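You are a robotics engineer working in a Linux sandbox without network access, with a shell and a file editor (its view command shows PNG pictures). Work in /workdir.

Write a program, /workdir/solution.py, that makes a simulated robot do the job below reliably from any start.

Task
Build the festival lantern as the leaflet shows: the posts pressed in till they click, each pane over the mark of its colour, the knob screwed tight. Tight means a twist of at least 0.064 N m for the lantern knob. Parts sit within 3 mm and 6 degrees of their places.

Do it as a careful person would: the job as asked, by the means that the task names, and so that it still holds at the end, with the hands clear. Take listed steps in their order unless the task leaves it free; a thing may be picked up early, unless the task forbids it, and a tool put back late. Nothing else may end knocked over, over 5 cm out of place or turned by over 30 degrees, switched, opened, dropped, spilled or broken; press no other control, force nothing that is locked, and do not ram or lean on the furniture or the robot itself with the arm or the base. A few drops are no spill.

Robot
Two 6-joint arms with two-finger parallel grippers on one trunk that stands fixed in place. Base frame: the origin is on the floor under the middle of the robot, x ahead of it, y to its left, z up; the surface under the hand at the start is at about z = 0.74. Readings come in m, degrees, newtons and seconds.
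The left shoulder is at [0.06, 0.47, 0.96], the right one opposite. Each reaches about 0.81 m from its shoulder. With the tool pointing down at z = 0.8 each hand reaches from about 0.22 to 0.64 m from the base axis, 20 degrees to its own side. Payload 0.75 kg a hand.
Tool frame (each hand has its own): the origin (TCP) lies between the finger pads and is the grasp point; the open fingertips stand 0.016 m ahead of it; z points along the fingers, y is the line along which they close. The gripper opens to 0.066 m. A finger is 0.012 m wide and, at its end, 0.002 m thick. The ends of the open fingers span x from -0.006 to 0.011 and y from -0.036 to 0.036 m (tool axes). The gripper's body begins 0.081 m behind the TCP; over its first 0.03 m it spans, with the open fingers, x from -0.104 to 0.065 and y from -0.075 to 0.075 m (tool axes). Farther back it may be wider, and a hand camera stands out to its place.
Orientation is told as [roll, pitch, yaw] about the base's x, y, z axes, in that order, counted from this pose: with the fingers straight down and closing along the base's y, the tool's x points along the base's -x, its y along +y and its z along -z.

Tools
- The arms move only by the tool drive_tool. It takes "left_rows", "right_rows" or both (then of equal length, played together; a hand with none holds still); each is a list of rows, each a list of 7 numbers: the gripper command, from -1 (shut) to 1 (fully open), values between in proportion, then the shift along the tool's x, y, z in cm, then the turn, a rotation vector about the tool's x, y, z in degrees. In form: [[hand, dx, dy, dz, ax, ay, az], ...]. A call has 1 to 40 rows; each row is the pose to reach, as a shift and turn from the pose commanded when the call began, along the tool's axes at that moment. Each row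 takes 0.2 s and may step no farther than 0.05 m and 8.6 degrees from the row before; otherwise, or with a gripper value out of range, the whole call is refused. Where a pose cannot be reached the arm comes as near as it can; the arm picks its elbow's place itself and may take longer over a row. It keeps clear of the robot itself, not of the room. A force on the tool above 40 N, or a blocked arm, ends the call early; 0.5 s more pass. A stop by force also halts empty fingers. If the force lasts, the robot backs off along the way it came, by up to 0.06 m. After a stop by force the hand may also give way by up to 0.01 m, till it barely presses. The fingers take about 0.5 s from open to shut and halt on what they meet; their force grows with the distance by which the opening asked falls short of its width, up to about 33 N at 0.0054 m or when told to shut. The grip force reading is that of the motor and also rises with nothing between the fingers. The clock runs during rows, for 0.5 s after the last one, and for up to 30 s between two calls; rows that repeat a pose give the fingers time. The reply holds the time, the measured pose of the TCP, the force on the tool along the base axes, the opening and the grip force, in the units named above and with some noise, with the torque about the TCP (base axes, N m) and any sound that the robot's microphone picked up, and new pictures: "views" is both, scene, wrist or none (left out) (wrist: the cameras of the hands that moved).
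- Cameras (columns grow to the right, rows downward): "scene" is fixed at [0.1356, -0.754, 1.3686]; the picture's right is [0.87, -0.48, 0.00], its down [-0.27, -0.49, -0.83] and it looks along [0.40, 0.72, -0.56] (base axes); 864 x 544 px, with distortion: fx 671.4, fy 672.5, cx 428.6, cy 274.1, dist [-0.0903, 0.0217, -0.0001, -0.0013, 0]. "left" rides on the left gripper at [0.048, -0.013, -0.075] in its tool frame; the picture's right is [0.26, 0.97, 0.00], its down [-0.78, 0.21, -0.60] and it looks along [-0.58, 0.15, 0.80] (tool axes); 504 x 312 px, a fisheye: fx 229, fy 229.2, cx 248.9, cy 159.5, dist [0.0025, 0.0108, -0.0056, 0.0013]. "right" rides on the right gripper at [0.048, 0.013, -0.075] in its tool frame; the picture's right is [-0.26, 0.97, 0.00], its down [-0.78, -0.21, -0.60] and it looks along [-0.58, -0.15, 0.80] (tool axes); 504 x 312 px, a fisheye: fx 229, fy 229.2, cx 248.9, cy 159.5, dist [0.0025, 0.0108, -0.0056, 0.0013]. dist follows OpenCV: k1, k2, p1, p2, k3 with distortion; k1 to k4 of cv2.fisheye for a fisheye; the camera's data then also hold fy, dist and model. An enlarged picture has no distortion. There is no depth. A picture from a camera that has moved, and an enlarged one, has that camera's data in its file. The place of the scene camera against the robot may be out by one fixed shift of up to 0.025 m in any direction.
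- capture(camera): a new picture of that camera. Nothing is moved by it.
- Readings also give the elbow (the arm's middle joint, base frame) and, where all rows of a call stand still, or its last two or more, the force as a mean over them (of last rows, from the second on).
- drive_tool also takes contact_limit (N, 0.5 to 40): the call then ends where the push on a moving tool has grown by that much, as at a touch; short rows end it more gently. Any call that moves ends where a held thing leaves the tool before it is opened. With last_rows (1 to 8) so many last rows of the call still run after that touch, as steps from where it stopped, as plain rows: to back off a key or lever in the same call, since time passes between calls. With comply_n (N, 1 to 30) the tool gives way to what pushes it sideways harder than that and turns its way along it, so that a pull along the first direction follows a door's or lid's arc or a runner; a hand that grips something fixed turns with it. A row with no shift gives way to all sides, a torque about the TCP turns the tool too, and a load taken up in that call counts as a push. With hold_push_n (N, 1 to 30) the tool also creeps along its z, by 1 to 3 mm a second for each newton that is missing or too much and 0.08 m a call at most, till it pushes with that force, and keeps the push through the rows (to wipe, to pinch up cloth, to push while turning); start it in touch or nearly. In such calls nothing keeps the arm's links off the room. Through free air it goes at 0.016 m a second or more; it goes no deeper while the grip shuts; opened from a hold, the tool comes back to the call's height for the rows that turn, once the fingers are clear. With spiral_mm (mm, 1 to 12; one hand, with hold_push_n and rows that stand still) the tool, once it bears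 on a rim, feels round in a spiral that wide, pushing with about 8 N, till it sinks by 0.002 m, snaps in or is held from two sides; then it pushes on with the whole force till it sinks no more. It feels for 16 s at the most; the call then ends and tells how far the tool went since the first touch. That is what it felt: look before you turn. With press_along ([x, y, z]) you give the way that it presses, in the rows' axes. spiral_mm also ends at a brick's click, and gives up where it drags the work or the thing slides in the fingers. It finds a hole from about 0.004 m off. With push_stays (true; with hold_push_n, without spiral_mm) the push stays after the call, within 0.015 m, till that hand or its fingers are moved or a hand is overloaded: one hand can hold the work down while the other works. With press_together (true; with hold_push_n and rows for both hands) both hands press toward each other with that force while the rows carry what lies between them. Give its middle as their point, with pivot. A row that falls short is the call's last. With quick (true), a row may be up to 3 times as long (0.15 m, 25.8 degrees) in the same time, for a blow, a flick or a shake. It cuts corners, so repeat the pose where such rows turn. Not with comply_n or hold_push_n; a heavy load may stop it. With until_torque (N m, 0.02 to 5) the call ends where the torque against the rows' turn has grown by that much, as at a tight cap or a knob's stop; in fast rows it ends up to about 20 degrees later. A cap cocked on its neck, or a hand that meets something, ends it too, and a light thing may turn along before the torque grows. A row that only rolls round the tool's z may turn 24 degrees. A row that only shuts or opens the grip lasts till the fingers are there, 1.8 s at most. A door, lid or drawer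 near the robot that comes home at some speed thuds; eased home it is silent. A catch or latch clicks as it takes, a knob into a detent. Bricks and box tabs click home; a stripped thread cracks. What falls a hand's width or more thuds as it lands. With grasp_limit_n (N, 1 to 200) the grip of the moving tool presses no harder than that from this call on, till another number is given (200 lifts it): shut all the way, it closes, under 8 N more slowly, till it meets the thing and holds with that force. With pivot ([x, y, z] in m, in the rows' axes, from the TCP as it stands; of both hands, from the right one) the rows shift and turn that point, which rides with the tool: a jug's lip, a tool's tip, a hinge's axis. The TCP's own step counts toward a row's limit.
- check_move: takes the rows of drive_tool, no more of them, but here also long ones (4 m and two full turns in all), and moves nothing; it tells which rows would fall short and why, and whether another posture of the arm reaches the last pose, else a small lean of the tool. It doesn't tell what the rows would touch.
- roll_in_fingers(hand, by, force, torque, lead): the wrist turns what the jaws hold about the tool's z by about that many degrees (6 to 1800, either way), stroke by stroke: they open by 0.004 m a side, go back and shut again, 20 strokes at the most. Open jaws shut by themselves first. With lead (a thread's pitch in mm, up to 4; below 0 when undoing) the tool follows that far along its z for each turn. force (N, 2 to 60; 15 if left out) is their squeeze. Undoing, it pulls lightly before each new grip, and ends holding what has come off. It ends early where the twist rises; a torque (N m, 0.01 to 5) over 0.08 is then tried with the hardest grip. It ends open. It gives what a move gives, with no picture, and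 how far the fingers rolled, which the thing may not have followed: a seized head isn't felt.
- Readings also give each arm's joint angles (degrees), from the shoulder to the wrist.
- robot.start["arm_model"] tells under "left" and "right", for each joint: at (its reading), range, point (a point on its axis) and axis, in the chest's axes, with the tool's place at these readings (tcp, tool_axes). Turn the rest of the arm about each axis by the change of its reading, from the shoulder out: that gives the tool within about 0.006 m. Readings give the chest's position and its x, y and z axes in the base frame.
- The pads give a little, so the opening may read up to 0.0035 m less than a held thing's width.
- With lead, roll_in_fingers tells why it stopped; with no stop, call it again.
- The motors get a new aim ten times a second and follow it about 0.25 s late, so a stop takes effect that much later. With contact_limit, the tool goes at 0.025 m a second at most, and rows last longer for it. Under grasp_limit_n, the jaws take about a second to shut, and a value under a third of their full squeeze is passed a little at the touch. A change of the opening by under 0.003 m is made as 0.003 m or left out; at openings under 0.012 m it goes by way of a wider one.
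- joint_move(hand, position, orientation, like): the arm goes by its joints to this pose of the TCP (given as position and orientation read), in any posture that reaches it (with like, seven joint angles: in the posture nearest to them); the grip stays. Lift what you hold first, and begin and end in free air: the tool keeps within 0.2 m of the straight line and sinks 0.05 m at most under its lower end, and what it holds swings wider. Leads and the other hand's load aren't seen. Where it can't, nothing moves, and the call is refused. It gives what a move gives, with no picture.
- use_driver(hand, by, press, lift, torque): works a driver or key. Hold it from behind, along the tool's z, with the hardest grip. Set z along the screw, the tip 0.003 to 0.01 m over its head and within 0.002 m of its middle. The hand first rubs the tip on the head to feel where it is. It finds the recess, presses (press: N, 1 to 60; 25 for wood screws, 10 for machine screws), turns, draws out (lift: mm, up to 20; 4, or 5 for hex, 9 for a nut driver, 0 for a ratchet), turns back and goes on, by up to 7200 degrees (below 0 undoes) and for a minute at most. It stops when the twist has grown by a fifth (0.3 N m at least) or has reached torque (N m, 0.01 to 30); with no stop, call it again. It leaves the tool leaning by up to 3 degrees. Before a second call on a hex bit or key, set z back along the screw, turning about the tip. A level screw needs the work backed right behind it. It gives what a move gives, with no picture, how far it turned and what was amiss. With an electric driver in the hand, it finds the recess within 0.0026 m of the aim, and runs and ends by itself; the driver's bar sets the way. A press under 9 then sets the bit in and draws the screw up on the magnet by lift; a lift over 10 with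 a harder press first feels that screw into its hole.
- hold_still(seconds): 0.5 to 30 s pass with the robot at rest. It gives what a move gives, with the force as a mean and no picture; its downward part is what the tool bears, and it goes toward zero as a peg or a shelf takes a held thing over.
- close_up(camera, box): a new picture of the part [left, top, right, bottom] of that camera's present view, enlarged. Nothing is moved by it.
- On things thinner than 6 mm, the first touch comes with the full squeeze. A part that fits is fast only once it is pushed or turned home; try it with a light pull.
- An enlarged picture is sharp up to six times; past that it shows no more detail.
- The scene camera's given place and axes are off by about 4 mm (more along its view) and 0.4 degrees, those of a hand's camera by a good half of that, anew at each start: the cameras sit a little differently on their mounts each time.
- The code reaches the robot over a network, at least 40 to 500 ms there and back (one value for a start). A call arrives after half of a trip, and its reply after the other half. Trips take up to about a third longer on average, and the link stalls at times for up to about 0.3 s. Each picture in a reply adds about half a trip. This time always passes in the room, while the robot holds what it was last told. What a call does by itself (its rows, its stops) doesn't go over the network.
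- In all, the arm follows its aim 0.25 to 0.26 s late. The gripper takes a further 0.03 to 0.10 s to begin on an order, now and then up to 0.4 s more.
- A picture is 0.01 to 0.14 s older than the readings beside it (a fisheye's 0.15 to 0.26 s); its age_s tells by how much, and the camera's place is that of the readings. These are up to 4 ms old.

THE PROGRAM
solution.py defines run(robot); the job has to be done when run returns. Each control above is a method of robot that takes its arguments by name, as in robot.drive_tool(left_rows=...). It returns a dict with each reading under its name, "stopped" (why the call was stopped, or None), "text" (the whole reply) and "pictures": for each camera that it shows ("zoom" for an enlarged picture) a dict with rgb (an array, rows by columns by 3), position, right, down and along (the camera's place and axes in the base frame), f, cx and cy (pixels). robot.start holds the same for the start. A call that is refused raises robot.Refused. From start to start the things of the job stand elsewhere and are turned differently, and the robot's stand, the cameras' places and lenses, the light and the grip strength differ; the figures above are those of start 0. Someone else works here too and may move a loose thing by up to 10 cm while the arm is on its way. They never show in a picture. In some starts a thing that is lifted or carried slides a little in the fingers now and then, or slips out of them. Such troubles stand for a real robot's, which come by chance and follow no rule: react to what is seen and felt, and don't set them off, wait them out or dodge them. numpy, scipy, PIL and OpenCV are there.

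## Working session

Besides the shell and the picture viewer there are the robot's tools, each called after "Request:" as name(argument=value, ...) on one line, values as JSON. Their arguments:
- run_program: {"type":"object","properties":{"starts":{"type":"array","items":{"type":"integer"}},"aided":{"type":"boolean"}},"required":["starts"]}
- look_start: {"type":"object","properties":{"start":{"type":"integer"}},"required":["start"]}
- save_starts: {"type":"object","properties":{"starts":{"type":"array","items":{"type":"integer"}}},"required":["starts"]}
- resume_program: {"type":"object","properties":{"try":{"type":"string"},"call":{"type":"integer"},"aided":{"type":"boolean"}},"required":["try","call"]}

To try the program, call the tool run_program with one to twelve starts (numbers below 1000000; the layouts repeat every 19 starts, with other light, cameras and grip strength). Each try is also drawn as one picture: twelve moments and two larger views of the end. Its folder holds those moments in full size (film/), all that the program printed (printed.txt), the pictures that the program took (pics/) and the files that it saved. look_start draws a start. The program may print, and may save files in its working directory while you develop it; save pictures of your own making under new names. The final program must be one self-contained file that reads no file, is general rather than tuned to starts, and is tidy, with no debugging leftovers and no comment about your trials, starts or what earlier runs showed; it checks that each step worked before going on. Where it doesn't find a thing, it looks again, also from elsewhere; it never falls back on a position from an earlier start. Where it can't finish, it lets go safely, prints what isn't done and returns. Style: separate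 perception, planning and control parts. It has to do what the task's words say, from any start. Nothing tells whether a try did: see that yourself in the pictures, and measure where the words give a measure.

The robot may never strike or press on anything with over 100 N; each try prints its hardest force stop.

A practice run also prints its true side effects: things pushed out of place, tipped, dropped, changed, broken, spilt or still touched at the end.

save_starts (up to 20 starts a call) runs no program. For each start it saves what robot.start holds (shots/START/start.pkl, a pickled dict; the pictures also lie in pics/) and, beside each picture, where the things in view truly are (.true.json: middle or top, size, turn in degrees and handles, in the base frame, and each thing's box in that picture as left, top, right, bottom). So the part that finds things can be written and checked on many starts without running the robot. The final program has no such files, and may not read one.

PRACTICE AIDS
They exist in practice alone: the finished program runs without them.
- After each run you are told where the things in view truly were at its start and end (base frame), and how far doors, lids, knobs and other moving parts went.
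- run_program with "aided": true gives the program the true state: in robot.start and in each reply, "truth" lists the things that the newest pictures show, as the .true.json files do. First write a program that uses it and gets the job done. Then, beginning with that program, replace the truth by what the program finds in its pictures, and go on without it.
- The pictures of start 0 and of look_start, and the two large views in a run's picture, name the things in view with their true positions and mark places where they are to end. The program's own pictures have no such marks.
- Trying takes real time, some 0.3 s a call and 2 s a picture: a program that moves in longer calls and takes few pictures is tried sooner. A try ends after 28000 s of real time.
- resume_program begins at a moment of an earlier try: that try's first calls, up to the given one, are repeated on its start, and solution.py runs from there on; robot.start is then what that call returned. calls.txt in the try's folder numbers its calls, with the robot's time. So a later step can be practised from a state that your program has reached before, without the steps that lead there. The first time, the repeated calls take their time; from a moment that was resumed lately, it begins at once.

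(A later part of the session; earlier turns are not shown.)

```bash
cd /workdir && cat dev/src/a_geometry.py dev/src/b_shapes.py
```

```text
"""Builds the festival lantern: candle, six posts, six panes, crown ring, dome and knob.

The file has five parts: geometry, the shapes of the things, perception, planning and
control; the job itself follows at the end. Units are metres, radians and newtons.
"""
import itertools

import cv2
import numpy as np
from scipy.optimize import least_squares
from scipy.spatial import ConvexHull
from scipy.spatial.transform import Rotation

MM = 1e-3
DEG = np.pi / 180
UP = np.array([0.0, 0.0, 1.0])
FINGERS_DOWN = np.diag([-1.0, 1.0, -1.0])
inv = np.linalg.inv
norm = np.linalg.norm


class Trouble(Exception):
    """A step could not be done."""


# ======================================================================================
# Geometry
# ======================================================================================

def frame(rotation=np.eye(3), position=(0, 0, 0)):
    pose = np.eye(4)
    pose[:3, :3], pose[:3, 3] = rotation, position
    return pose


def turn(vector):
    return cv2.Rodrigues(np.asarray(vector, float))[0]


def shift(x=0.0, y=0.0, z=0.0):
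    return frame(position=(x, y, z))


def upright(position, yaw=0.0):
    return frame(turn(UP * yaw), position)


def twist(step):
    """The pose that a shift and a rotation vector stand for."""
    return frame(turn(step[3:6]), step[:3])


def untwist(pose):
    return np.r_[pose[:3, 3], Rotation.from_matrix(pose[:3, :3]).as_rotvec()]


def gap(pose, target):
    """Shift and turn, along the base axes, that take a pose to a target."""
    return np.r_[target[:3, 3] - pose[:3, 3],
                 Rotation.from_matrix(target[:3, :3] @ pose[:3, :3].T).as_rotvec()]


def apply(pose, points):
    return np.asarray(points, float) @ pose[:3, :3].T + pose[:3, 3]


def unit(vectors):
    return vectors / np.maximum(norm(vectors, axis=-1, keepdims=True), 1e-12)


def heading(angle):
    return np.array([np.cos(angle), np.sin(angle), 0.0])


def bearing(vector):
    return np.arctan2(vector[1], vector[0])


def yaw_of(pose):
    return bearing(pose[:3, 0])


def tilt_of(pose):
    return np.arccos(np.clip(pose[2, 2], -1, 1))


def wrap(angle, period=2 * np.pi):
    return (angle + period / 2) % period - period / 2


def polygon(radius, z, corners, start=0.0):
    angles = start + np.arange(corners) * 2 * np.pi / corners
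    return np.c_[radius * np.cos(angles), radius * np.sin(angles), np.full(corners, z)]


def lathe(profile, corners=36, start=0.0):
    """The corners of a body of revolution with the given (radius, height) profile."""
    return np.vstack([polygon(r, z, corners, start) for r, z in profile])


def box(xs, ys, zs):
    return np.array(list(itertools.product(xs, ys, zs)), float)


def along_path(corners, step, closed=True, trim=0.0):
    """Points and tangents spread evenly along a polyline, keeping off its corners by trim."""
    corners = np.asarray(corners, float)
    ends = np.roll(corners, -1, axis=0)
    if not closed:
        corners, ends = corners[:-1], ends[:-1]
    tangents = unit(ends - corners)
    lengths = np.maximum(norm(ends - corners, axis=1) - 2 * trim, 0)
    edges = np.r_[0, np.cumsum(lengths)]
    count = max(int(edges[-1] / step), 1)
    way = (np.arange(count) + 0.5) * edges[-1] / count
    i = np.clip(np.searchsorted(edges, way) - 1, 0, len(corners) - 1)
    return corners[i] + tangents[i] * (way - edges[i] + trim)[:, None], tangents[i]


class Solid:
    """A convex body, given by its corners."""

    def __init__(self, corners):
        hull = ConvexHull(corners)
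        self.corners = np.asarray(corners)[hull.vertices]
        self.planes = np.unique(hull.equations.round(6), axis=0)
        self.middle = self.corners.mean(0)
        self.radius = norm(self.corners - self.middle, axis=1).max()

    def distance(self, points):
        """How far the points lie outside; a lower bound, and negative inside."""
        return (points @ self.planes[:, :3].T + self.planes[:, 3]).max(-1)

    def hides(self, eye, points, margin):
        """Whether the body, grown by the margin, lies between the eye and the points."""
        at_eye = self.planes[:, :3] @ eye + self.planes[:, 3] - margin
        slope = (points - eye) @ self.planes[:, :3].T
        slope = np.where(np.abs(slope) < 1e-12, 1e-12, slope)
        crossing = -at_eye / slope
        enter = np.where(slope < 0, crossing, 0).max(1)
        leave = np.where(slope > 0, crossing, 1).min(1)
        return np.maximum(enter, 0) < np.minimum(leave, 1)

    def silhouette(self, eye, step):
        """Points and tangents of the outline that the body shows to the eye."""
        axis = unit(self.middle - eye)
        across = unit(np.cross(axis, [0.31, 0.57, 0.11]))
        rays = self.corners - eye
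        flat = rays @ np.c_[across, np.cross(axis, across)] / (rays @ axis)[:, None]
        rim = cv2.convexHull((flat * 1000).astype(np.float32), returnPoints=False).ravel()
        return along_path(self.corners[rim], step)


# ======================================================================================
# The shapes of the things
# ======================================================================================

TABLE = 0.74
BASE_HEIGHT = 22 * MM
SOCKET_CIRCLE = 62 * MM
MARK_COLOURS = ("pink", "orange", "teal") * 2

# The colours of the things under even light.
PAINT = {
    "pink": (205, 75, 145), "orange": (235, 130, 55), "teal": (45, 140, 150), "wood": (150, 95, 70),
    "table": (205, 170, 125), "blue": (55, 75, 120), "red": (190, 40, 50), "brass": (165, 125, 35),
    "wax": (235, 225, 205), "grey": (70, 70, 78),
}


def contrast(left, right):
    """The way in which the colour changes across an edge, from its right to its left."""
    return unit(np.log(np.array(PAINT[left], float) / PAINT[right]))


class Shape:
    """Convex solids, and the edges by which a camera can place them.

    outlined are those solids whose silhouettes show; lines are (points, tangents) or
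    (points, tangents, contrast) of edges that are fixed on the thing.
    """

    def __init__(self, solids=(), outlined=(), lines=(), step=2 * MM):
        self.outlined = [Solid(corners) for corners in outlined]
        self.solids = [Solid(corners) for corners in solids] + self.outlined
        self.lines, self.step = list(lines), step
        self.corners = np.vstack([solid.corners for solid in self.solids])
        self.hull = Solid(self.corners)

    def edges(self, eye):
        """Points, tangents and contrasts of the edges that the thing does not hide itself."""
        parts = self.lines + [solid.silhouette(eye, self.step) for solid in self.outlined]
        points, tangents = (np.vstack([part[i] for part in parts]) for i in (0, 1))
        tints = np.vstack([np.tile(part[2] if len(part) > 2 else np.zeros(3), (len(part[0]), 1)) for part in parts])
        shown = ~self.hides(eye, points, -0.15 * MM)
        return points[shown], tangents[shown], tints[shown]

    def hides(self, eye, points, margin):
        hidden = np.zeros(len(points), bool)
        near = np.flatnonzero(self.hull.hides(eye, points, max(margin, 0)))
        if len(near):
            for solid in self.solids:
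                hidden[near] |= solid.hides(eye, points[near], margin)
        return hidden


def mark_corners(k):
    corners = [(48 * MM, -17 * MM, 0), (72 * MM, -17 * MM, 0), (72 * MM, 17 * MM, 0), (48 * MM, 17 * MM, 0)]
    return apply(upright((0, 0, 0), (30 + 60 * k) * DEG), corners)


def make_base(with_rim):
    """The base's frame lies in the middle of its top, with x toward socket 0."""
    lines = [(*along_path(mark_corners(k), 3 * MM, trim=1.5 * MM), contrast(colour, "wood"))
             for k, colour in enumerate(MARK_COLOURS)]
    if with_rim:
        lines.append(along_path(polygon(88 * MM, 0, 6), 4 * MM, trim=2 * MM))
    return Shape([lathe([(88 * MM, -BASE_HEIGHT), (88 * MM, 0)], 6)], lines=lines)


BASE = make_base(True)
BASE_MARKS = make_base(False)

# One finger in the tool's frame, with its pad in the plane y = 0, and the gripper's body.
FINGER_PARTS = [
    np.vstack([box((-6, 6), (0, 3), [16]), box((-19, 19), (0, 17), [-32])]) * MM,
    np.vstack([box((-19, 19), (0, 17), [-32]), box((-26, 26), (-2, 28), [-48, -81])]) * MM,
]
FINGERS = [Shape([part * [1, side, 1] for part in FINGER_PARTS]) for side in (1, -1)]
```

```bash
cd /workdir && cat dev/src/c_vision.py
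```

```text
# ======================================================================================
# Perception
# ======================================================================================

class Lens:
    """A pinhole or fisheye projection."""

    def __init__(self, data):
        self.focal = np.array([data["f"], data.get("fy", data["f"])], float)
        self.centre = np.array([data["cx"], data["cy"]], float)
        self.fisheye = np.array(data["dist"], float) if data.get("model") == "fisheye" else None
        self.size = np.array(data["rgb"].shape[1::-1])

    def project(self, rays):
        if self.fisheye is None:
            return self.centre + self.focal * rays[..., :2] / np.maximum(rays[..., 2:], 1e-4)
        off = np.maximum(norm(rays[..., :2], axis=-1, keepdims=True), 1e-9)
        angle = np.arctan2(off, rays[..., 2:])
        k1, k2, k3, k4 = self.fisheye
        a2 = np.minimum(angle, 1.5) ** 2
        return self.centre + self.focal * rays[..., :2] / off * angle * (1 + a2 * (k1 + a2 * (k2 + a2 * (k3 + a2 * k4))))

    def inside(self, pixels, border=2):
        within = np.all((pixels > border) & (pixels < self.size - 1 - border), axis=-1)
        if self.fisheye is not None:
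            within &= norm(pixels - self.centre, axis=-1) < 0.49 * self.size[0]
        return within


class Picture:
    """What a hand's camera saw, with the camera's true pose and the things that block its view."""

    def __init__(self, data, pose, blockers):
        self.lens, self.rgb = Lens(data), np.asarray(data["rgb"], np.float32)
        self.smooth = cv2.GaussianBlur(self.rgb, (0, 0), 0.8)
        self.pose, self.blockers = pose, blockers

    @property
    def eye(self):
        return self.pose[:3, 3]

    def project(self, points):
        return self.lens.project((points - self.eye) @ self.pose[:3, :3])

    def shows(self, points, others=()):
        """Whether the points lie in the picture, clear of the fingers and of other things."""
        shown = self.lens.inside(self.project(points))
        for (shape, pose), margin in [(b, 1.5 * MM) for b in self.blockers] + [(o, 0.7 * MM) for o in others]:
            rest = np.flatnonzero(shown)
            if len(rest):
                local = inv(pose)
                shown[rest] = ~shape.hides(apply(local, self.eye), apply(local, points[rest]), margin)
        return shown

    def sample(self, pixels, image=None):
        pixels = pixels.astype(np.float32).reshape(len(pixels), -1, 2)
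        return cv2.remap(self.smooth if image is None else image, pixels, None, cv2.INTER_LINEAR,
                         borderMode=cv2.BORDER_REPLICATE)


class Probes:
    """Short scan lines across the edges that a thing would show in a picture."""

    SPACING = 0.5

    def __init__(self, picture, shape, pose, reach, others):
        points, tangents, tints = shape.edges(apply(inv(pose), picture.eye))
        world = apply(pose, points)
        shown = picture.shows(world, others)
        points, tangents, tints, world = points[shown], tangents[shown], tints[shown], world[shown]
        pixels = picture.project(world)
        moves = np.stack([picture.project(world + 1e-5 * axis) - pixels for axis in pose[:3, :3].T], -1) / 1e-5
        along = np.einsum("nij,nj->ni", moves, tangents)
        across = unit(along[:, ::-1] * [1, -1])
        pull = np.einsum("ni,nij->nj", across, moves)
        self.count = len(points)
        self.scale = norm(pull, axis=1)                       # pixels for each metre
        self.jacobian = np.c_[pull, np.cross(points, pull)]   # pixels for each unit of twist
        self.weight = np.minimum(norm(along, axis=1) / np.maximum(self.scale, 1e-9), 1)
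        if not self.count:
            return
        self.half = int(np.clip(reach * np.median(self.scale), 2.5, 90) / self.SPACING) + 2
        self.offsets = np.arange(-self.half, self.half + 1) * self.SPACING
        lines = pixels[:, None] + across[:, None] * self.offsets[:, None]
        colours = np.mean([picture.sample(lines + (unit(along) * k)[:, None]) for k in (-1.5, 0, 1.5)], axis=0)
        change = np.gradient(colours, self.SPACING, axis=1)
        self.steepness = norm(change, axis=2)
        relative = change / (colours + 15)
        strength = self.steepness / (norm(colours, axis=2) + 40)
        agreement = np.einsum("nsc,nc->ns", unit(relative), tints)
        gate = np.where(tints.any(1)[:, None], np.clip(agreement * 2 - 0.4, 0, 1), 1)
        self.response = np.tanh((strength / 0.025) ** 1.5) * gate * picture.lens.inside(lines, 1)
        self.peaks = np.zeros(self.response.shape, bool)
        middle = self.steepness[:, 1:-1]
        self.peaks[:, 1:-1] = (middle > self.steepness[:, :-2]) & (middle >= self.steepness[:, 2:])
        self.quality = self.peaks * self.response * np.sqrt(self.steepness / (self.steepness.max(1, keepdims=True) + 1e-6))

    def scores(self, steps, blur):
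        """How well the edges are met after each of these twists."""
        kernel = np.exp(-0.5 * (np.arange(-3 * blur, 3 * blur + 0.1, self.SPACING) / blur) ** 2)
        side = len(kernel) // 2
        padded = np.pad(self.quality, ((0, 0), (side, len(kernel))))
        spread = np.max([padded[:, i:i + len(self.offsets)] * k for i, k in enumerate(kernel)], axis=0)
        spread[:, [0, -1]] = 0
        spread = (spread * self.weight[:, None]).astype(np.float32)
        rows = np.arange(self.count)
        out = []
        for chunk in np.array_split(steps, len(steps) // 2000 + 1):
            index = np.clip(np.rint(chunk @ self.jacobian.T / self.SPACING).astype(int) + self.half, 0, 2 * self.half)
            out.append(spread[rows, index].sum(1))
        return np.concatenate(out)

    def match(self, reach):
        """For each scan line the offset of the likeliest edge, in pixels, and its strength."""
        sigma = np.maximum(reach * self.scale / 1.5, 1.2)[:, None]
        i = np.clip((self.quality * np.exp(-0.5 * (self.offsets / sigma) ** 2)).argmax(1), 1, 2 * self.half - 1)
        rows = np.arange(self.count)
        before, top, after = (self.steepness[rows, i + k] for k in (-1, 0, 1))
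        fine = np.clip(0.5 * (before - after) / np.minimum(before - 2 * top + after, -1e-6), -1, 1)
        return self.offsets[i] + fine * self.SPACING, self.response[rows, i] * self.peaks[rows, i]


class Fit:
    """A pose found in pictures: share is the part of the expected edges that was met."""

    def __init__(self, pose, share=0.0, count=0, covariance=None):
        self.pose, self.share, self.count, self.covariance = pose, share, count, covariance


def spread_of(shifts, turns):
    """A covariance of twists from standard deviations in millimetres and degrees."""
    return np.diag(np.r_[np.broadcast_to(shifts, 3) * MM, np.broadcast_to(turns, 3) * DEG] ** 2)


def scan_poses(pictures, shape, pose, covariance, others, keep):
    """The best few poses on a grid that spans the uncertainty of the given pose."""
    root = np.linalg.cholesky(covariance)
    first = [p for p in (Probes(picture, shape, pose, 0, others) for picture in pictures) if p.count]
    if not first:
        return [pose]
    moved = np.vstack([p.jacobian @ root / p.scale[:, None] for p in first])
    probes = [p for p in (Probes(picture, shape, pose, 2.5 * norm(moved, axis=1).max(), others) for picture in pictures)
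              if p.count]
    effect = np.vstack([p.jacobian @ root for p in probes])
    values, directions = np.linalg.eigh(effect.T @ effect / len(effect))
    sizes = np.sqrt(np.maximum(values, 1e-12))
    cell = 1.2
    while np.prod(2 * np.floor(2.5 * sizes / cell) + 1) > 30000:
        cell *= 1.15
    grid = np.stack(np.meshgrid(*[np.arange(-n, n + 1) * cell / size for size, n in
                                  zip(sizes, np.floor(2.5 * sizes / cell))]), -1).reshape(-1, 6)
    grid = grid[norm(grid, axis=1) < 3.2]
    steps = grid @ directions.T @ root.T
    scores = sum(p.scores(steps, 0.75 * cell) for p in probes) / len(effect) - 0.004 * (grid ** 2).sum(1)
    best = []
    for _ in range(keep):
        i = scores.argmax()
        best.append(pose @ twist(steps[i]))
        scores[norm((grid - grid[i]) * sizes, axis=1) < 2.5 * cell] = -np.inf
        if np.isinf(scores.max()):
            break
    return best


def refine_pose(pictures, shape, pose, expected, covariance, others, reaches):
    """Pulls the thing's edges onto those of the pictures, from a pose that is nearly right."""
    stiffness = inv(covariance)
    fit = Fit(pose)
    for reach in reaches:
        probes = [p for p in (Probes(picture, shape, pose, reach, others) for picture in pictures) if p.count]
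        if not probes:
            return fit
        offsets, strengths = (np.concatenate(x) for x in zip(*[p.match(reach) for p in probes]))
        jacobian, scale, weight = (np.concatenate([getattr(p, name) for p in probes])
                                   for name in ("jacobian", "scale", "weight"))
        noise = np.hypot(0.3, 0.1 * MM * scale)
        drift = untwist(inv(expected) @ pose)
        step = np.zeros(6)
        for width in np.geomspace(np.maximum(reach * scale / 2, noise), noise, 6):
            miss = offsets - jacobian @ step
            trust = 0.25 * weight * strengths / (1 + (miss / width) ** 2) ** 2 / noise ** 2
            information = jacobian.T @ (jacobian * trust[:, None]) + stiffness
            step = np.linalg.solve(information, jacobian.T @ (trust * offsets) - stiffness @ drift)
        pose = pose @ twist(step)
        met = weight * np.minimum(2 * strengths, 1) * np.exp(-0.5 * ((offsets - jacobian @ step) / (2 * noise)) ** 2)
        fit = Fit(pose, met.sum() / weight.sum(), met.sum(), inv(information))
    return fit


def fit_pose(pictures, shape, expected, covariance, others=(), keep=3):
    """The pose near the expected one at which the shape fits the pictures best."""
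    fits = [refine_pose(pictures, shape, pose, expected, covariance, others, (1.5 * MM, 0.8 * MM, 0.5 * MM))
            for pose in scan_poses(pictures, shape, expected, covariance, others, keep)]

    def merit(fit):
        drift = untwist(inv(expected) @ fit.pose)
        return fit.share - 0.004 * drift @ np.linalg.solve(covariance, drift)

    return max(fits, key=merit)


def colour_likeness(rgb, colour):
    """From 0 to 1, how much each pixel has the hue and depth of a paint, however bright."""
    def chroma(values):
        logs = np.log(np.asarray(values, np.float32) + 10)
        return logs - logs.mean(-1, keepdims=True)

    pixels, paint = chroma(rgb), chroma(PAINT[colour])
    depth = norm(pixels, axis=-1) + 1e-6
    cosine = pixels @ unit(paint) / depth
    return (np.clip((cosine - 0.8) / 0.12, 0, 1) * np.clip(depth / norm(paint) * 5 - 1.2, 0, 1)).astype(np.float32)


class TopView:
    """A grid over the table, onto which pictures are laid as if all they show lay at one height."""

    def __init__(self, low, high, cell):
        self.low, self.cell = np.asarray(low, float), cell
        self.xs, self.ys = (np.arange(a, b, cell) for a, b in zip(low, high))

    def lay(self, pictures, images, z):
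        """The mean of the images (one for each picture) where seen, and how often each cell is seen."""
        points = np.stack([*np.meshgrid(self.xs, self.ys, indexing="ij"), np.full((len(self.xs), len(self.ys)), z)], -1)
        total, seen = 0, 0
        for picture, image in zip(pictures, images):
            shown = picture.shows(points.reshape(-1, 3)).reshape(points.shape[:2])
            total = total + picture.sample(picture.project(points), image).reshape(*shown.shape, -1) * shown[..., None]
            seen = seen + shown
        return total / np.maximum(seen, 1)[..., None], seen

    def correlate(self, layer, points, weights):
        """For each cell the weighted sum of the layer at these points around it."""
        index = np.rint(points[:, :2] / self.cell).astype(int)
        half = np.abs(index).max()
        kernel = np.zeros((2 * half + 1, 2 * half + 1), np.float32)
        np.add.at(kernel, tuple((index + half).T), weights)
        return cv2.filter2D(layer.astype(np.float32), -1, kernel, borderType=cv2.BORDER_CONSTANT)

    def place(self, index):
        return self.low + np.array(index) * self.cell


def disc_points(radius, cell):
    points = box(np.arange(-radius, radius, cell), np.arange(-radius, radius, cell), [0])
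    return points[norm(points, axis=1) < radius]


def spot_base(picture, low, high):
    """The likeliest pose of the base in one picture by its pink and teal marks, and its score."""
    view = TopView(low, high, 3 * MM)
    z = TABLE + BASE_HEIGHT
    layers = view.lay([picture], [np.dstack([colour_likeness(picture.smooth, c) for c in ("pink", "teal")])], z)[0]
    disc = disc_points(0.095, 1.5 * MM)
    weights = []
    for colour in ("pink", "teal"):
        marks = [Solid(np.vstack([mark_corners(k) + UP, mark_corners(k) - UP]))
                 for k in range(6) if MARK_COLOURS[k] == colour]
        outside = np.min([mark.distance(disc) for mark in marks], axis=0)
        weights.append(np.where(outside < 0, 1.0, np.where(outside > 6 * MM, -0.5, 0)) / (2 * (outside < 0).sum()))
    best = (-np.inf, None)
    for yaw in np.arange(0, np.pi, 6 * DEG):
        points = apply(upright((0, 0, 0), yaw), disc)
        score = sum(view.correlate(layers[..., i], points, weights[i]) for i in range(2))
        index = np.unravel_index(score.argmax(), score.shape)
        if score[index] > best[0]:
            best = (score[index], upright((*view.place(index), z), yaw))
    return best[1], best[0]
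```

```bash
cd /workdir && cat dev/src/d_chain.py dev/src/f_arm.py dev/hooks.py dev/build.sh
```

```text
# ======================================================================================
# Planning
# ======================================================================================

JOINTS = [0, 1, 3, 4, 5, 6]          # the readings hold one entry that is no joint
LEAST_ELBOW = 33 * DEG               # straighter than this the arm cannot be placed well
LIMIT_MARGIN = 7 * DEG


def camera_pose(picture):
    axes = np.array([picture["right"], picture["down"], picture["along"]], float).T
    return frame(Rotation.from_matrix(axes).as_matrix(), picture["position"])


class Chain:
    """The kinematics of one arm. Joint angles are always those that the motors read."""

    def __init__(self, start, side):
        model = start["arm_model"][side]
        chest = frame(np.array(start["chest axes"]).T, start["chest position"])
        self.home = np.array(model["at"])[JOINTS] * DEG
        self.axes = unit(np.array(model["axis"])[JOINTS] @ chest[:3, :3].T)
        self.points = apply(chest, np.array(model["point"])[JOINTS])
        self.limits = np.array(model["range"])[JOINTS] * DEG + [LIMIT_MARGIN, -LIMIT_MARGIN]
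        self.limits[2, 0] = LEAST_ELBOW
        axes = Rotation.from_matrix(np.array(model["tool_axes"]).T).as_matrix()
        self.tool = chest @ frame(axes, model["tcp"])
        self.shoulder = self.points[1]
        self.hand_length = norm(self.tool[:3, 3] - self.points[4])
        self.given_mount = inv(self.tool) @ camera_pose(start["pictures"][side])
        self.mount = self.given_mount
        self.offsets = np.zeros(6)

    def links(self, q):
        """The tool's pose as the motors read it, with each joint's axis and point."""
        pose, axes, points = np.eye(4), np.empty((6, 3)), np.empty((6, 3))
        for j, (axis, point, angle) in enumerate(zip(self.axes, self.points, q - self.home)):
            axes[j], points[j] = pose[:3, :3] @ axis, pose[:3, :3] @ point + pose[:3, 3]
            rotation = turn(axis * angle)
            pose = pose @ frame(rotation, point - rotation @ point)
        return pose @ self.tool, axes, points

    def read_pose(self, q):
        return self.links(q)[0]

    def pose(self, q):
        """Where the tool truly is."""
        return self.links(q + self.offsets)[0]

    def jacobian(self, q, point):
        """How a point that rides with the tool shifts and turns with each joint."""
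        _, axes, points = self.links(q + self.offsets)
        return np.vstack([np.cross(axes, point - points).T, axes.T])

    def read_joints(self, target, seed):
        """The joint angles near the seed at which the motors read this pose, or None."""
        q = np.array(seed, float)
        for _ in range(30):
            pose, axes, points = self.links(q)
            error = np.r_[target[:3, 3] - pose[:3, 3],
                          cv2.Rodrigues(target[:3, :3] @ pose[:3, :3].T)[0].ravel()]
            if np.abs(error).max() < 2e-5:
                return q
            jac = np.vstack([np.cross(axes, pose[:3, 3] - points).T, axes.T])
            step = np.linalg.solve(jac.T @ jac + 1e-7 * np.eye(6), jac.T @ error)
            q += step * min(1, 0.5 / np.abs(step).max())
        return None

    def wrist(self, pose):
        return pose[:3, 3] - self.hand_length * pose[:3, 2]

    def stretch(self, pose):
        return norm(self.wrist(pose) - self.shoulder)

    def joints(self, target, seed=None):
        """The joint angles, within their limits, that truly bring the tool to a pose, or None."""
        if not 0.2 < self.stretch(target) < 0.6:
            return None
        if seed is None:
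            azimuth = bearing(self.wrist(target) - self.shoulder)
            roll = wrap(bearing(target[:3, 1]) - np.pi / 2 - azimuth)
            seed = np.array([azimuth * self.axes[0, 2], 0.5, 1.3, 0.0, 1.3, 0.0])
            seed[5] = roll * np.sign(self.links(seed)[1][5, 2])
        q = self.read_joints(target, seed + self.offsets)
        if q is None:
            return None
        q -= self.offsets
        return q if np.all((q > self.limits[:, 0]) & (q < self.limits[:, 1])) else None

    def picture_joints(self, picture, seed):
        q = self.read_joints(camera_pose(picture) @ inv(self.given_mount), seed)
        return seed if q is None else q

    def line(self, q, target, step):
        """Joint angles along the straight way of the tool to a pose, or None."""
        start = self.pose(q)
        move = gap(start, target)
        count = int(np.ceil(max(norm(move[:3]) / step, norm(move[3:]) / (5 * DEG), 1)))
        path = []
        for share in np.arange(1, count + 1) / count:
            q = self.joints(frame(turn(move[3:] * share) @ start[:3, :3], start[:3, 3] + move[:3] * share), q)
            if q is None:
                return None
            path.append(q)
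        return path

    def swing(self, q, goal):
        """Joint angles from one posture to another: the wrist goes straight and never winds up."""
        first, last = self.pose(q), self.pose(goal)
        a, b = self.wrist(first), self.wrist(last)
        far = max(norm(b - a), norm(last[:3, 3] - first[:3, 3]))
        count = int(np.ceil(max(far / 0.025, np.abs(goal - q).max() / (5 * DEG), 1)))
        path = []
        for share in np.arange(1, count) / count:
            between = q + (goal - q) * share
            rotation = self.pose(between)[:3, :3]
            found = self.joints(frame(rotation, a + (b - a) * share + self.hand_length * rotation[:, 2]), between)
            path.append(between if found is None else found)
        return path + [goal]


def calibrate(chains, sightings):
    """Fits joint offsets and camera mounts to sightings of the lantern base.

    A sighting holds the arm's side, its joint angles, the base's pose in the camera's frame
    and a key that is the same for all sightings of the base in one place. Returns the base's
    pose for each key.
    """
    sides, keys = list(chains), sorted({s[3] for s in sightings})
    first = {}
    for side, q, seen, key in reversed(sightings):
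        pose = chains[side].pose(q) @ chains[side].mount @ seen
        first[key] = [pose[0, 3], pose[1, 3], yaw_of(pose)]
    spread = np.tile(np.r_[[1.5 * DEG] * 6, [2 * MM] * 3, [0.25 * DEG] * 3], len(sides))

    def unpack(x):
        arms = {side: (x[12 * i:12 * i + 6], chains[side].given_mount @ twist(x[12 * i + 6:12 * i + 12]))
                for i, side in enumerate(sides)}
        rest = x[len(spread):]
        bases = {key: upright((*rest[1 + 3 * i:3 + 3 * i], rest[0]), rest[3 + 3 * i]) for i, key in enumerate(keys)}
        return arms, bases

    def errors(x):
        arms, bases = unpack(x)
        out = [x[:len(spread)] / spread, [(x[len(spread)] - TABLE - BASE_HEIGHT) / (2 * MM)]]
        for side, q, seen, key in sightings:
            offsets, mount = arms[side]
            miss = inv(bases[key]) @ chains[side].read_pose(q + offsets) @ mount @ seen
            out += [miss[:3, 3] / (0.25 * MM), cv2.Rodrigues(miss[:3, :3])[0].ravel() / (0.1 * DEG)]
        return np.concatenate(out)

    guess = np.concatenate([np.r_[chains[side].offsets, untwist(inv(chains[side].given_mount) @ chains[side].mount)]
                            for side in sides] + [[TABLE + BASE_HEIGHT]] + [first[key] for key in keys])
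    rough = least_squares(errors, guess, x_scale=0.01, max_nfev=10).x
    arms, bases = unpack(least_squares(errors, rough, x_scale=0.01, loss="soft_l1", f_scale=2, max_nfev=15).x)
    for side, (offsets, mount) in arms.items():
        chains[side].offsets, chains[side].mount = offsets, mount
    return bases


# ======================================================================================
# Control
# ======================================================================================

FULL_OPENING = 0.066
STIFFNESS = np.array([250.0, 320.0, 180.0, 60.0, 135.0, 60.0])     # N m for each radian


class Arm:
    """Drives one arm in joint space, making up for the sag and the friction of its joints."""

    def __init__(self, robot, side):
        self.robot, self.side = robot, side
        self.chain = Chain(robot.start, side)
        self.lens = Lens(robot.start["pictures"][side])
        self.sag = np.array([0.0, 1.1, 0.45, 0.0, 0.0, 0.0]) * DEG
        self.play = np.array([0.12, 0.8, 0.4, 0.25, 0.25, 0.2]) * DEG
        self.sense = np.zeros(6)
        self.grip = 1.0
        self.absorb(robot.start)
        self.aim = self.q.copy()
        self.commanded = self.chain.read_pose(self.q)

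    def absorb(self, reply):
        """Takes over the readings of a reply; the pose read sharpens the rounded joint angles."""
        def reading(name):
            return np.array(reply[f"{self.side}_{name}"], float)

        rotation = Rotation.from_euler("xyz", reading("orientation"), degrees=True).as_matrix() @ FINGERS_DOWN
        self.measured = frame(rotation, reading("position"))
        q = reading("joint angles")[JOINTS] * DEG
        pose, axes, points = self.chain.links(q)
        weights = 1 / np.r_[[0.05 * MM] * 3, [0.03 * DEG] * 3]
        jac = np.vstack([np.cross(axes, pose[:3, 3] - points).T, axes.T]) * weights[:, None]
        self.q = q + np.linalg.solve(jac.T @ jac + np.eye(6) / (0.04 * DEG) ** 2,
                                     jac.T @ (gap(pose, self.measured) * weights))
        self.pose = self.chain.pose(self.q)
        self.opening = float(reading("gripper_width"))
        self.force = np.array(reply.get(f"{self.side}_mean force", reading("force")), float)
        self.reply = reply

    def anchor(self):
        """Rises a little by a joint move, after which the commanded pose is known exactly."""
        target = shift(z=0.015) @ self.measured
        angles = Rotation.from_matrix(target[:3, :3] @ FINGERS_DOWN).as_euler("xyz", degrees=True)
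        like = self.reply[f"{self.side}_joint angles"]
        self.absorb(self.robot.joint_move(hand=self.side, position=target[:3, 3].tolist(),
                                          orientation=angles.tolist(), like=like))
        self.recommand(target)

    def recommand(self, pose):
        self.commanded = pose
        aim = self.chain.read_joints(pose, self.q)
        self.aim = self.q.copy() if aim is None else aim

    def drive(self, aims, **options):
        """Plays commanded joint angles as rows. Returns why the arm was stopped, or None."""
        steps, last = [], self.aim
        for aim in aims:
            move = gap(self.chain.read_pose(last), self.chain.read_pose(aim))
            count = int(np.ceil(max(norm(move[:3]) / 0.045, norm(move[3:]) / (7.8 * DEG), 1)))
            steps += [last + (aim - last) * (i + 1) / count for i in range(count)]
            last = aim
        while steps:
            poses, rows = [self.chain.read_pose(aim) for aim in steps[:40]], []
            for pose in poses:
                row = untwist(inv(self.commanded) @ pose)
                if norm(row[3:]) > 165 * DEG:
                    break
                rows.append([self.grip, *(row[:3] * 100).tolist(), *(row[3:] / DEG).tolist()])
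            reply = self.robot.drive_tool(**{f"{self.side}_rows": rows}, **options)
            self.absorb(reply)
            short = [text for name, text in reply.items() if "out of reach" in name]
            if reply["stopped"] or short:
                self.recommand(self.measured)
                return reply["stopped"] or short[0]
            self.commanded, self.aim, steps = poses[len(rows) - 1], steps[len(rows) - 1], steps[len(rows):]
        return None

    def aims_for(self, path):
        """The commands that lead the joints along a path: each leads its joint by the friction's play."""
        aims, turned = [], self.q.copy()
        self.travel = np.zeros(6)
        for q in path:
            moving = np.abs(q - turned) > 0.04 * DEG
            sense = np.where(moving, np.sign(q - turned), self.sense)
            self.travel = np.where(sense == self.sense, self.travel, 0) + np.where(moving, np.abs(q - turned), 0)
            self.sense, turned = sense, np.where(moving, q, turned)
            aims.append(q - self.sag + self.play * self.sense)
        return aims

    def learn(self):
        """Updates sag and play from where the joints that moved freely came to rest."""
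        miss = np.where(self.travel > 0.3 * DEG, self.q - self.aim - self.sag + self.play * self.sense, 0)
        miss = np.clip(miss, -0.6 * DEG, 0.6 * DEG)
        self.sag += 0.35 * miss
        self.play = np.clip(self.play - 0.25 * miss * self.sense, 0.05 * DEG, 2 * DEG)

    def follow(self, path, free=True, **options):
        """Goes along a path of joint angles; free tells that nothing is touched on the way."""
        stopped = self.drive(self.aims_for(path), **options)
        if free and not stopped:
            self.learn()
        return stopped

    def set_opening(self, opening):
        self.grip = float(np.clip(2 * opening / FULL_OPENING - 1, -1, 1))

    def fingers(self, pose=None, opening=None):
        """The two fingers as shapes with their poses."""
        pose = self.pose if pose is None else pose
        half = (self.opening if opening is None else opening) / 2
        return [(FINGERS[0], pose @ shift(y=half)), (FINGERS[1], pose @ shift(y=-half))]

    def as_picture(self, data):
        q = self.chain.picture_joints(data, self.q)
        tool = self.chain.pose(q)
        picture = Picture(data, tool @ self.chain.mount, self.fingers(tool))
        picture.q, picture.tool = q, tool
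        return picture

    def capture(self):
        return self.as_picture(self.robot.capture(camera=self.side)["pictures"][self.side])

    def close_up(self, points, border=4):
        """An enlarged picture of the part of the view in which these points lie."""
        pixels = self.lens.project(apply(inv(self.pose @ self.chain.mount), points))
        low = np.clip(pixels.min(0) - border, 0, self.lens.size - 30)
        high = np.clip(pixels.max(0) + border, low + 30, self.lens.size)
        reply = self.robot.close_up(camera=self.side, box=[int(v) for v in (*low, *high)])
        return self.as_picture(reply["pictures"]["zoom"])




# ---------------------------------------------------------------- development hooks
import pickle, time, traceback
np.set_printoptions(suppress=True, precision=2, linewidth=200)
LOG = []; PICS = []; MOVES = []; NOTES = []
def _strip(r):
    r = dict(r); r['pictures'] = {c: {k: v for k, v in p.items() if k != 'rgb'} for c, p in r.get('pictures', {}).items()}; return r
class Rec:
    def __init__(s, robot):
        s.r = robot; s.start = robot.start; s.Refused = robot.Refused; s.real = {}; s.t = 0; s.truth = robot.start.get('truth')
        LOG.append(('start', {}, _strip(robot.start)))
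    def __getattr__(s, name):
        f = getattr(s.r, name)
        def g(**k):
            t0 = time.time(); r = f(**k); s.real[name] = s.real.get(name, 0) + time.time() - t0
            LOG.append((name, k, _strip(r))); s.t = r.get('t', s.t); s.truth = r.get('truth', s.truth)
            return r
        return g
_as_picture = Arm.as_picture
def _as_picture2(self, data):
    p = _as_picture(self, data); p.index = len(PICS)
    PICS.append(dict(side=self.side, pose=p.pose, tool=p.tool, q=p.q, opening=self.opening, call=len(LOG) - 1, f=data['f'], cx=data['cx'], cy=data['cy'], position=np.array(data['position'])))
    return p
Arm.as_picture = _as_picture2
_follow = Arm.follow
def _follow2(self, path, *a, **k):
    q0 = self.q.copy(); sag, play = self.sag.copy(), self.play.copy(); r = _follow(self, path, *a, **k)
    MOVES.append(dict(side=self.side, q0=q0, path=np.array(path), q=self.q.copy(), aim=self.aim.copy(), sense=self.sense.copy(), travel=self.travel.copy(), sag=sag, play=play, stopped=r, call=len(LOG) - 1, k=k, a=a))
    return r
Arm.follow = _follow2
_run = globals().get('run')
def run(robot):
    robot = Rec(robot); t0 = time.time(); globals()['ROBOT'] = robot
    try:
        (globals().get('experiment') or _run)(robot)
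    except Exception:
        traceback.print_exc(); print(traceback.format_exc()[-1500:])
    finally:
        pickle.dump(dict(log=LOG, pics=PICS, moves=MOVES, notes=NOTES), open('log.pkl', 'wb'))
        print('real %.0f s' % (time.time() - t0), {k: round(v) for k, v in robot.real.items()}, 'pics', len(PICS), 'cpu %.0f' % time.process_time())
#!/bin/bash
# build.sh [extra files] -> dev build ; build.sh final -> clean build.  Always writes dev/sol.py (importable, no hooks)
cd /workdir/dev
cat src/*.py > sol.py
if [ "$1" = final ]; then cp sol.py ../solution.py; else cat sol.py hooks.py "$@" > ../solution.py; fi
python3 -c "import ast;ast.parse(open('/workdir/solution.py').read())" && wc -l ../solution.py
```

View /workdir/start0/pics/000_scene.png

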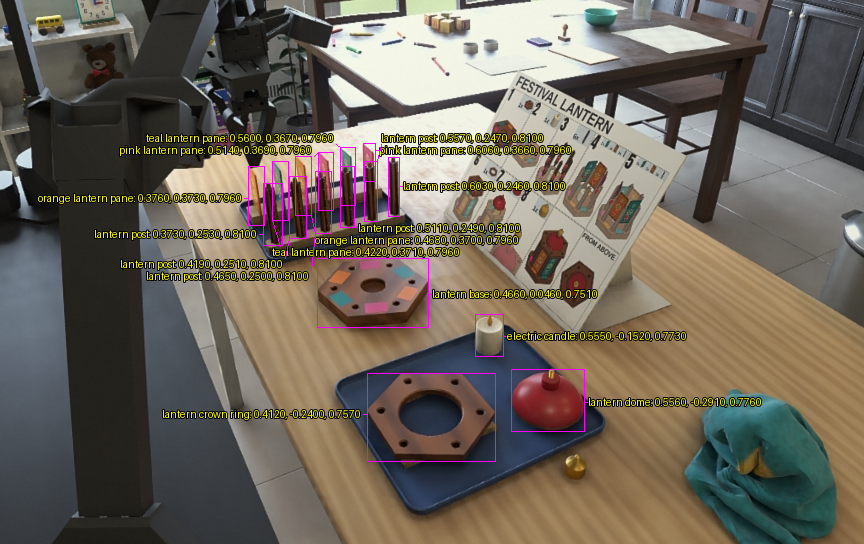

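```bash
cd /workdir && cat tmp/truth.txt | head -70; ls runs runs/005 runs/005/* | head -40; cat dev/mont.py; cat dev/geo1.py
```

```text
== 0 [ 0.1356 -0.754   1.3686] [0.4039, 0.3953, 0.9877] [0.2855, -0.0383, 1.069] [-0.0001, -0.0, 0.96] [1.0, -0.0002, 0.0]
   posts 6 [0.373, 0.253, 0.81] [0.603, 0.246, 0.81] [-92.0, -92.0, -92.0, -92.0, -92.0, -92.0] [0.017, 0.019, 0.129]
   panes otoptp [0.376, 0.373, 0.796] [0.606, 0.366, 0.796] -92.0 [0.051, 0.003, 0.104]
   electric candle [0.555, -0.152, 0.773] [0.038, 0.038, 0.058] -90.0 [0.744, 0.802] {}
   lantern base [0.466, 0.046, 0.751] [0.176, 0.152, 0.022] -140.0 [0.74, 0.762] {}
   lantern crown ring [0.412, -0.24, 0.757] [0.16, 0.139, 0.011] -90.0 [0.752, 0.763] {}
   lantern dome [0.556, -0.291, 0.776] [0.092, 0.092, 0.065] 67.0 [0.744, 0.809] {}
== 1 [-0.1514  1.3727  1.7486] [0.3134, 0.3448, 1.0856] [0.3517, -0.0106, 0.9541] [-0.0002, 0.0003, 0.96] [1.0, -0.0002, 0.0]
   posts 6 [0.273, 0.241, 0.81] [0.501, 0.263, 0.81] [-84.0, -84.0, -84.0, -84.0, -84.0, -84.0] [0.017, 0.019, 0.129]
   panes otoptp [0.261, 0.36, 0.796] [0.49, 0.383, 0.796] -84.0 [0.051, 0.003, 0.104]
   electric candle [0.48, -0.152, 0.773] [0.038, 0.038, 0.058] 18.0 [0.744, 0.802] {}
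   lantern base [0.367, 0.059, 0.751] [0.176, 0.152, 0.022] 34.0 [0.74, 0.762] {}
   lantern crown ring [0.312, -0.24, 0.757] [0.16, 0.139, 0.011] -90.0 [0.752, 0.763] {}
   lantern dome [0.457, -0.282, 0.777] [0.092, 0.092, 0.065] 27.0 [0.743, 0.811] {}
== 2 [-0.4633 -0.676   2.2664] [0.3791, 0.2934, 0.9821] [0.3386, -0.0976, 0.9902] [0.0001, 0.0001, 0.96] [1.0, -0.0002, 0.0]
   posts 6 [0.274, 0.147, 0.81] [0.503, 0.168, 0.81] [-85.0, -85.0, -85.0, -85.0, -85.0, -85.0] [0.017, 0.019, 0.129]
   panes otoptp [0.263, 0.266, 0.796] [0.492, 0.288, 0.796] -85.0 [0.051, 0.003, 0.104]
   electric candle [0.586, -0.356, 0.769] [0.038, 0.038, 0.058] -114.0 [0.74, 0.798] {}
   lantern base [0.372, -0.033, 0.751] [0.176, 0.152, 0.022] -175.0 [0.74, 0.762] {}
   lantern crown ring [0.312, -0.34, 0.757] [0.16, 0.139, 0.011] -90.0 [0.752, 0.763] {}
   lantern dome [0.448, -0.34, 0.776] [0.092, 0.092, 0.065] -90.0 [0.744, 0.809] {}
== 3 [ 0.0454 -0.2171  1.772 ] [0.3472, 0.2735, 0.9953] [0.351, -0.0302, 0.9548] [-0.0001, -0.0, 0.9598] [1.0, -0.0002, 0.0]
   posts 6 [0.313, 0.22, 0.81] [0.543, 0.206, 0.81] [-94.0, -94.0, -94.0, -94.0, -94.0, -94.0] [0.017, 0.019, 0.129]
   panes otoptp [0.321, 0.34, 0.796] [0.55, 0.325, 0.796] -94.0 [0.051, 0.003, 0.104]
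   electric candle [0.669, -0.266, 0.769] [0.038, 0.038, 0.058] 64.0 [0.74, 0.798] {}
   lantern base [0.363, 0.005, 0.751] [0.176, 0.152, 0.022] 29.0 [0.74, 0.762] {}
   lantern crown ring [0.362, -0.29, 0.757] [0.16, 0.139, 0.011] -90.0 [0.752, 0.763] {}
   lantern dome [0.498, -0.29, 0.776] [0.092, 0.092, 0.065] -90.0 [0.744, 0.809] {}
== 4 [-0.2408 -0.7555  1.8291] [0.3075, 0.4234, 1.0871] [0.3516, 0.0205, 0.9541] [0.0, -0.0001, 0.9602] [1.0, 0.0, 0.0]
   posts 6 [0.217, 0.27, 0.81] [0.447, 0.252, 0.81] [-94.0, -94.0, -94.0, -94.0, -94.0, -94.0] [0.017, 0.019, 0.129]
   panes otoptp [0.226, 0.39, 0.796] [0.456, 0.372, 0.796] -94.0 [0.051, 0.003, 0.104]
   electric candle [0.535, -0.259, 0.769] [0.038, 0.038, 0.058] 61.0 [0.74, 0.798] {}
   lantern base [0.314, 0.054, 0.751] [0.176, 0.152, 0.022] -107.0 [0.74, 0.762] {}
   lantern crown ring [0.262, -0.24, 0.757] [0.16, 0.139, 0.011] -90.0 [0.752, 0.763] {}
   lantern dome [0.398, -0.24, 0.776] [0.092, 0.092, 0.065] -90.0 [0.744, 0.809] {}
== 5 [-0.2718 -0.9354  2.2633] [0.3364, 0.104, 0.9843] [0.2996, -0.1864, 1.0842] [0.0, -0.0002, 0.9599] [1.0, -0.0002, 0.0]
   posts 6 [0.271, 0.058, 0.81] [0.501, 0.066, 0.81] [-88.0, -88.0, -88.0, -88.0, -88.0, -88.0] [0.017, 0.019, 0.129]
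   panes otoptp [0.267, 0.178, 0.796] [0.497, 0.186, 0.796] -88.0 [0.051, 0.003, 0.104]
   electric candle [0.64, -0.401, 0.769] [0.038, 0.038, 0.058] -81.0 [0.74, 0.798] {}
   lantern base [0.35, -0.199, 0.751] [0.176, 0.152, 0.022] -19.0 [0.74, 0.762] {}
   lantern crown ring [0.312, -0.44, 0.757] [0.16, 0.139, 0.011] -90.0 [0.752, 0.763] {}
   lantern dome [0.448, -0.44, 0.776] [0.092, 0.092, 0.065] -90.0 [0.744, 0.809] {}
== 6 [-0.0072 -0.6432  1.6396] [0.3357, 0.1087, 1.0399] [0.3864, -0.221, 1.009] [0.0001, -0.0, 0.9599] [1.0, 0.0, 0.0]
   posts 6 [0.274, 0.056, 0.81] [0.503, 0.077, 0.81] [-85.0, -85.0, -85.0, -85.0, -85.0, -85.0] [0.017, 0.019, 0.129]
   panes otoptp [0.263, 0.175, 0.796] [0.492, 0.197, 0.796] -85.0 [0.051, 0.003, 0.104]
   electric candle [0.604, -0.514, 0.769] [0.038, 0.038, 0.058] -167.0 [0.74, 0.798] {}
   lantern base [0.387, -0.153, 0.751] [0.176, 0.152, 0.022] 13.0 [0.74, 0.762] {}
   lantern crown ring [0.312, -0.44, 0.757] [0.16, 0.139, 0.011] -90.0 [0.752, 0.763] {}
   lantern dome [0.448, -0.44, 0.776] [0.092, 0.092, 0.065] -90.0 [0.744, 0.809] {}
== 7 [-0.2566  0.4746  1.4289] [0.3581, 0.2154, 1.0513] [0.344, -0.0759, 1.0156] [-0.0001, 0.0001, 0.9599] [1.0, -0.0002, 0.0]
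   posts 6 [0.22, 0.162, 0.81] [0.45, 0.153, 0.81] [-92.0, -92.0, -92.0, -92.0, -92.0, -92.0] [0.017, 0.019, 0.129]
   panes otoptp [0.225, 0.282, 0.796] [0.455, 0.273, 0.796] -92.0 [0.051, 0.003, 0.104]
   electric candle [0.54, -0.349, 0.769] [0.038, 0.038, 0.058] -47.0 [0.74, 0.798] {}
   lantern base [0.289, -0.085, 0.751] [0.176, 0.152, 0.022] -21.0 [0.74, 0.762] {}
   lantern crown ring [0.262, -0.34, 0.757] [0.16, 0.139, 0.011] -90.0 [0.752, 0.763] {}
   lantern dome [0.398, -0.34, 0.776] [0.092, 0.092, 0.065] -90.0 [0.744, 0.809] {}
== 8 [-0.1525 -1.0062  2.1423] [0.3141, 0.277, 1.0853] [0.3515, 0.0188, 0.9543] [-0.0001, 0.0002, 0.9598] [1.0, -0.0002, 0.0]
   posts 6 [0.314, 0.294, 0.81] [0.544, 0.298, 0.81] [-89.0, -89.0, -89.0, -89.0, -89.0, -89.0] [0.017, 0.019, 0.129]
   panes otoptp [0.312, 0.414, 0.796] [0.542, 0.418, 0.796] -89.0 [0.051, 0.003, 0.104]
   electric candle [0.666, -0.153, 0.769] [0.038, 0.038, 0.058] -180.0 [0.74, 0.798] {}
   lantern base [0.404, 0.092, 0.751] [0.176, 0.152, 0.022] 29.0 [0.74, 0.762] {}
   lantern crown ring [0.362, -0.19, 0.757] [0.16, 0.139, 0.011] -90.0 [0.752, 0.763] {}
   lantern dome [0.376, -0.371, 0.772] [0.092, 0.092, 0.065] -40.0 [0.74, 0.805] {}
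== 9 [-1.0652 -1.4569  2.0243] [0.3298, 0.1235, 0.9872] [0.2752, -0.0864, 1.0812] [0.0001, -0.0, 0.9599] [1.0, -0.0002, 0.0]
   posts 6 [0.218, 0.105, 0.81] [0.448, 0.096, 0.81] [-92.0, -92.0, -92.0, -92.0, -92.0, -92.0] [0.017, 0.019, 0.129]
   panes otoptp [0.223, 0.225, 0.796] [0.453, 0.216, 0.796] -92.0 [0.051, 0.003, 0.104]
   electric candle [0.483, -0.266, 0.769] [0.038, 0.038, 0.058] 124.0 [0.74, 0.798] {}
   lantern base [0.282, -0.071, 0.751] [0.176, 0.152, 0.022] 20.0 [0.74, 0.762] {}
   lantern crown ring [0.262, -0.39, 0.757] [0.16, 0.139, 0.011] -90.0 [0.752, 0.763] {}
   lantern dome [0.398, -0.39, 0.776] [0.092, 0.092, 0.065] -90.0 [0.744, 0.809] {}
runs:
002_start0
003_start0
004_start0
005_start1
005_start4
005_start9
import sys,glob,cv2,numpy as np,os
# mont.py out cols cell files...
out,cols,cell=sys.argv[1],int(sys.argv[2]),int(sys.argv[3]); fs=sys.argv[4:]
ims=[]
for f in fs:
    im=cv2.imread(f); s=cell/max(im.shape[:2]); im=cv2.resize(im,None,fx=s,fy=s,interpolation=cv2.INTER_AREA if s<1 else cv2.INTER_CUBIC)
    cv2.putText(im,os.path.basename(f)[:-4],(3,14),0,.5,(0,255,0),1); ims.append(im)
rows=[]
for i in range(0,len(ims),cols):
    g=ims[i:i+cols]; h=max(a.shape[0] for a in g)
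    r=np.hstack([np.pad(a,((0,h-a.shape[0]),(0,cell-a.shape[1]),(0,0))) for a in g]); rows.append(np.pad(r,((0,0),(0,cols*cell-r.shape[1]),(0,0))))
cv2.imwrite(out,np.vstack(rows))
import json,glob,cv2,numpy as np,sys
from base_exp import *
def load(f):
    p=json.load(open(f[:-4]+'.json')); p['rgb']=cv2.imread(f)[...,::-1].copy(); return p
def topview(p,z,c,half,px=6):
    n=int(2*half*1000*px); g=(np.arange(n)-(n-1)/2)/px/1000
    X,Y=np.meshgrid(g,-g); P=np.stack([c[0]+X,c[1]+Y,np.full_like(X,z)],-1)-p['position']
    d=P@np.array(p['along']); u=p['cx']+p['f']*(P@np.array(p['right']))/d; v=p['cy']+p['f']*(P@np.array(p['down']))/d
    return cv2.remap(p['rgb'],u.astype('f4'),v.astype('f4'),cv2.INTER_CUBIC)
if __name__=='__main__':
    a=topview(load('../runs/002_start0/pics/004_zoom.png'),.762,(.466,.046),.1,4.5)
    b=topview(load('../runs/002_start0/pics/005_zoom.png'),.763,(.412,-.24),.1,4.5)
    im=np.hstack([a,b])[...,::-1].copy()
    for x in range(0,1800,45): cv2.line(im,(x,0),(x,8),(255,255,255))
    cv2.imwrite('../tmp/a.png',im)ls: cannot access 'runs/005': No such file or directory
ls: cannot access 'runs/005/*': No such file or directory
```

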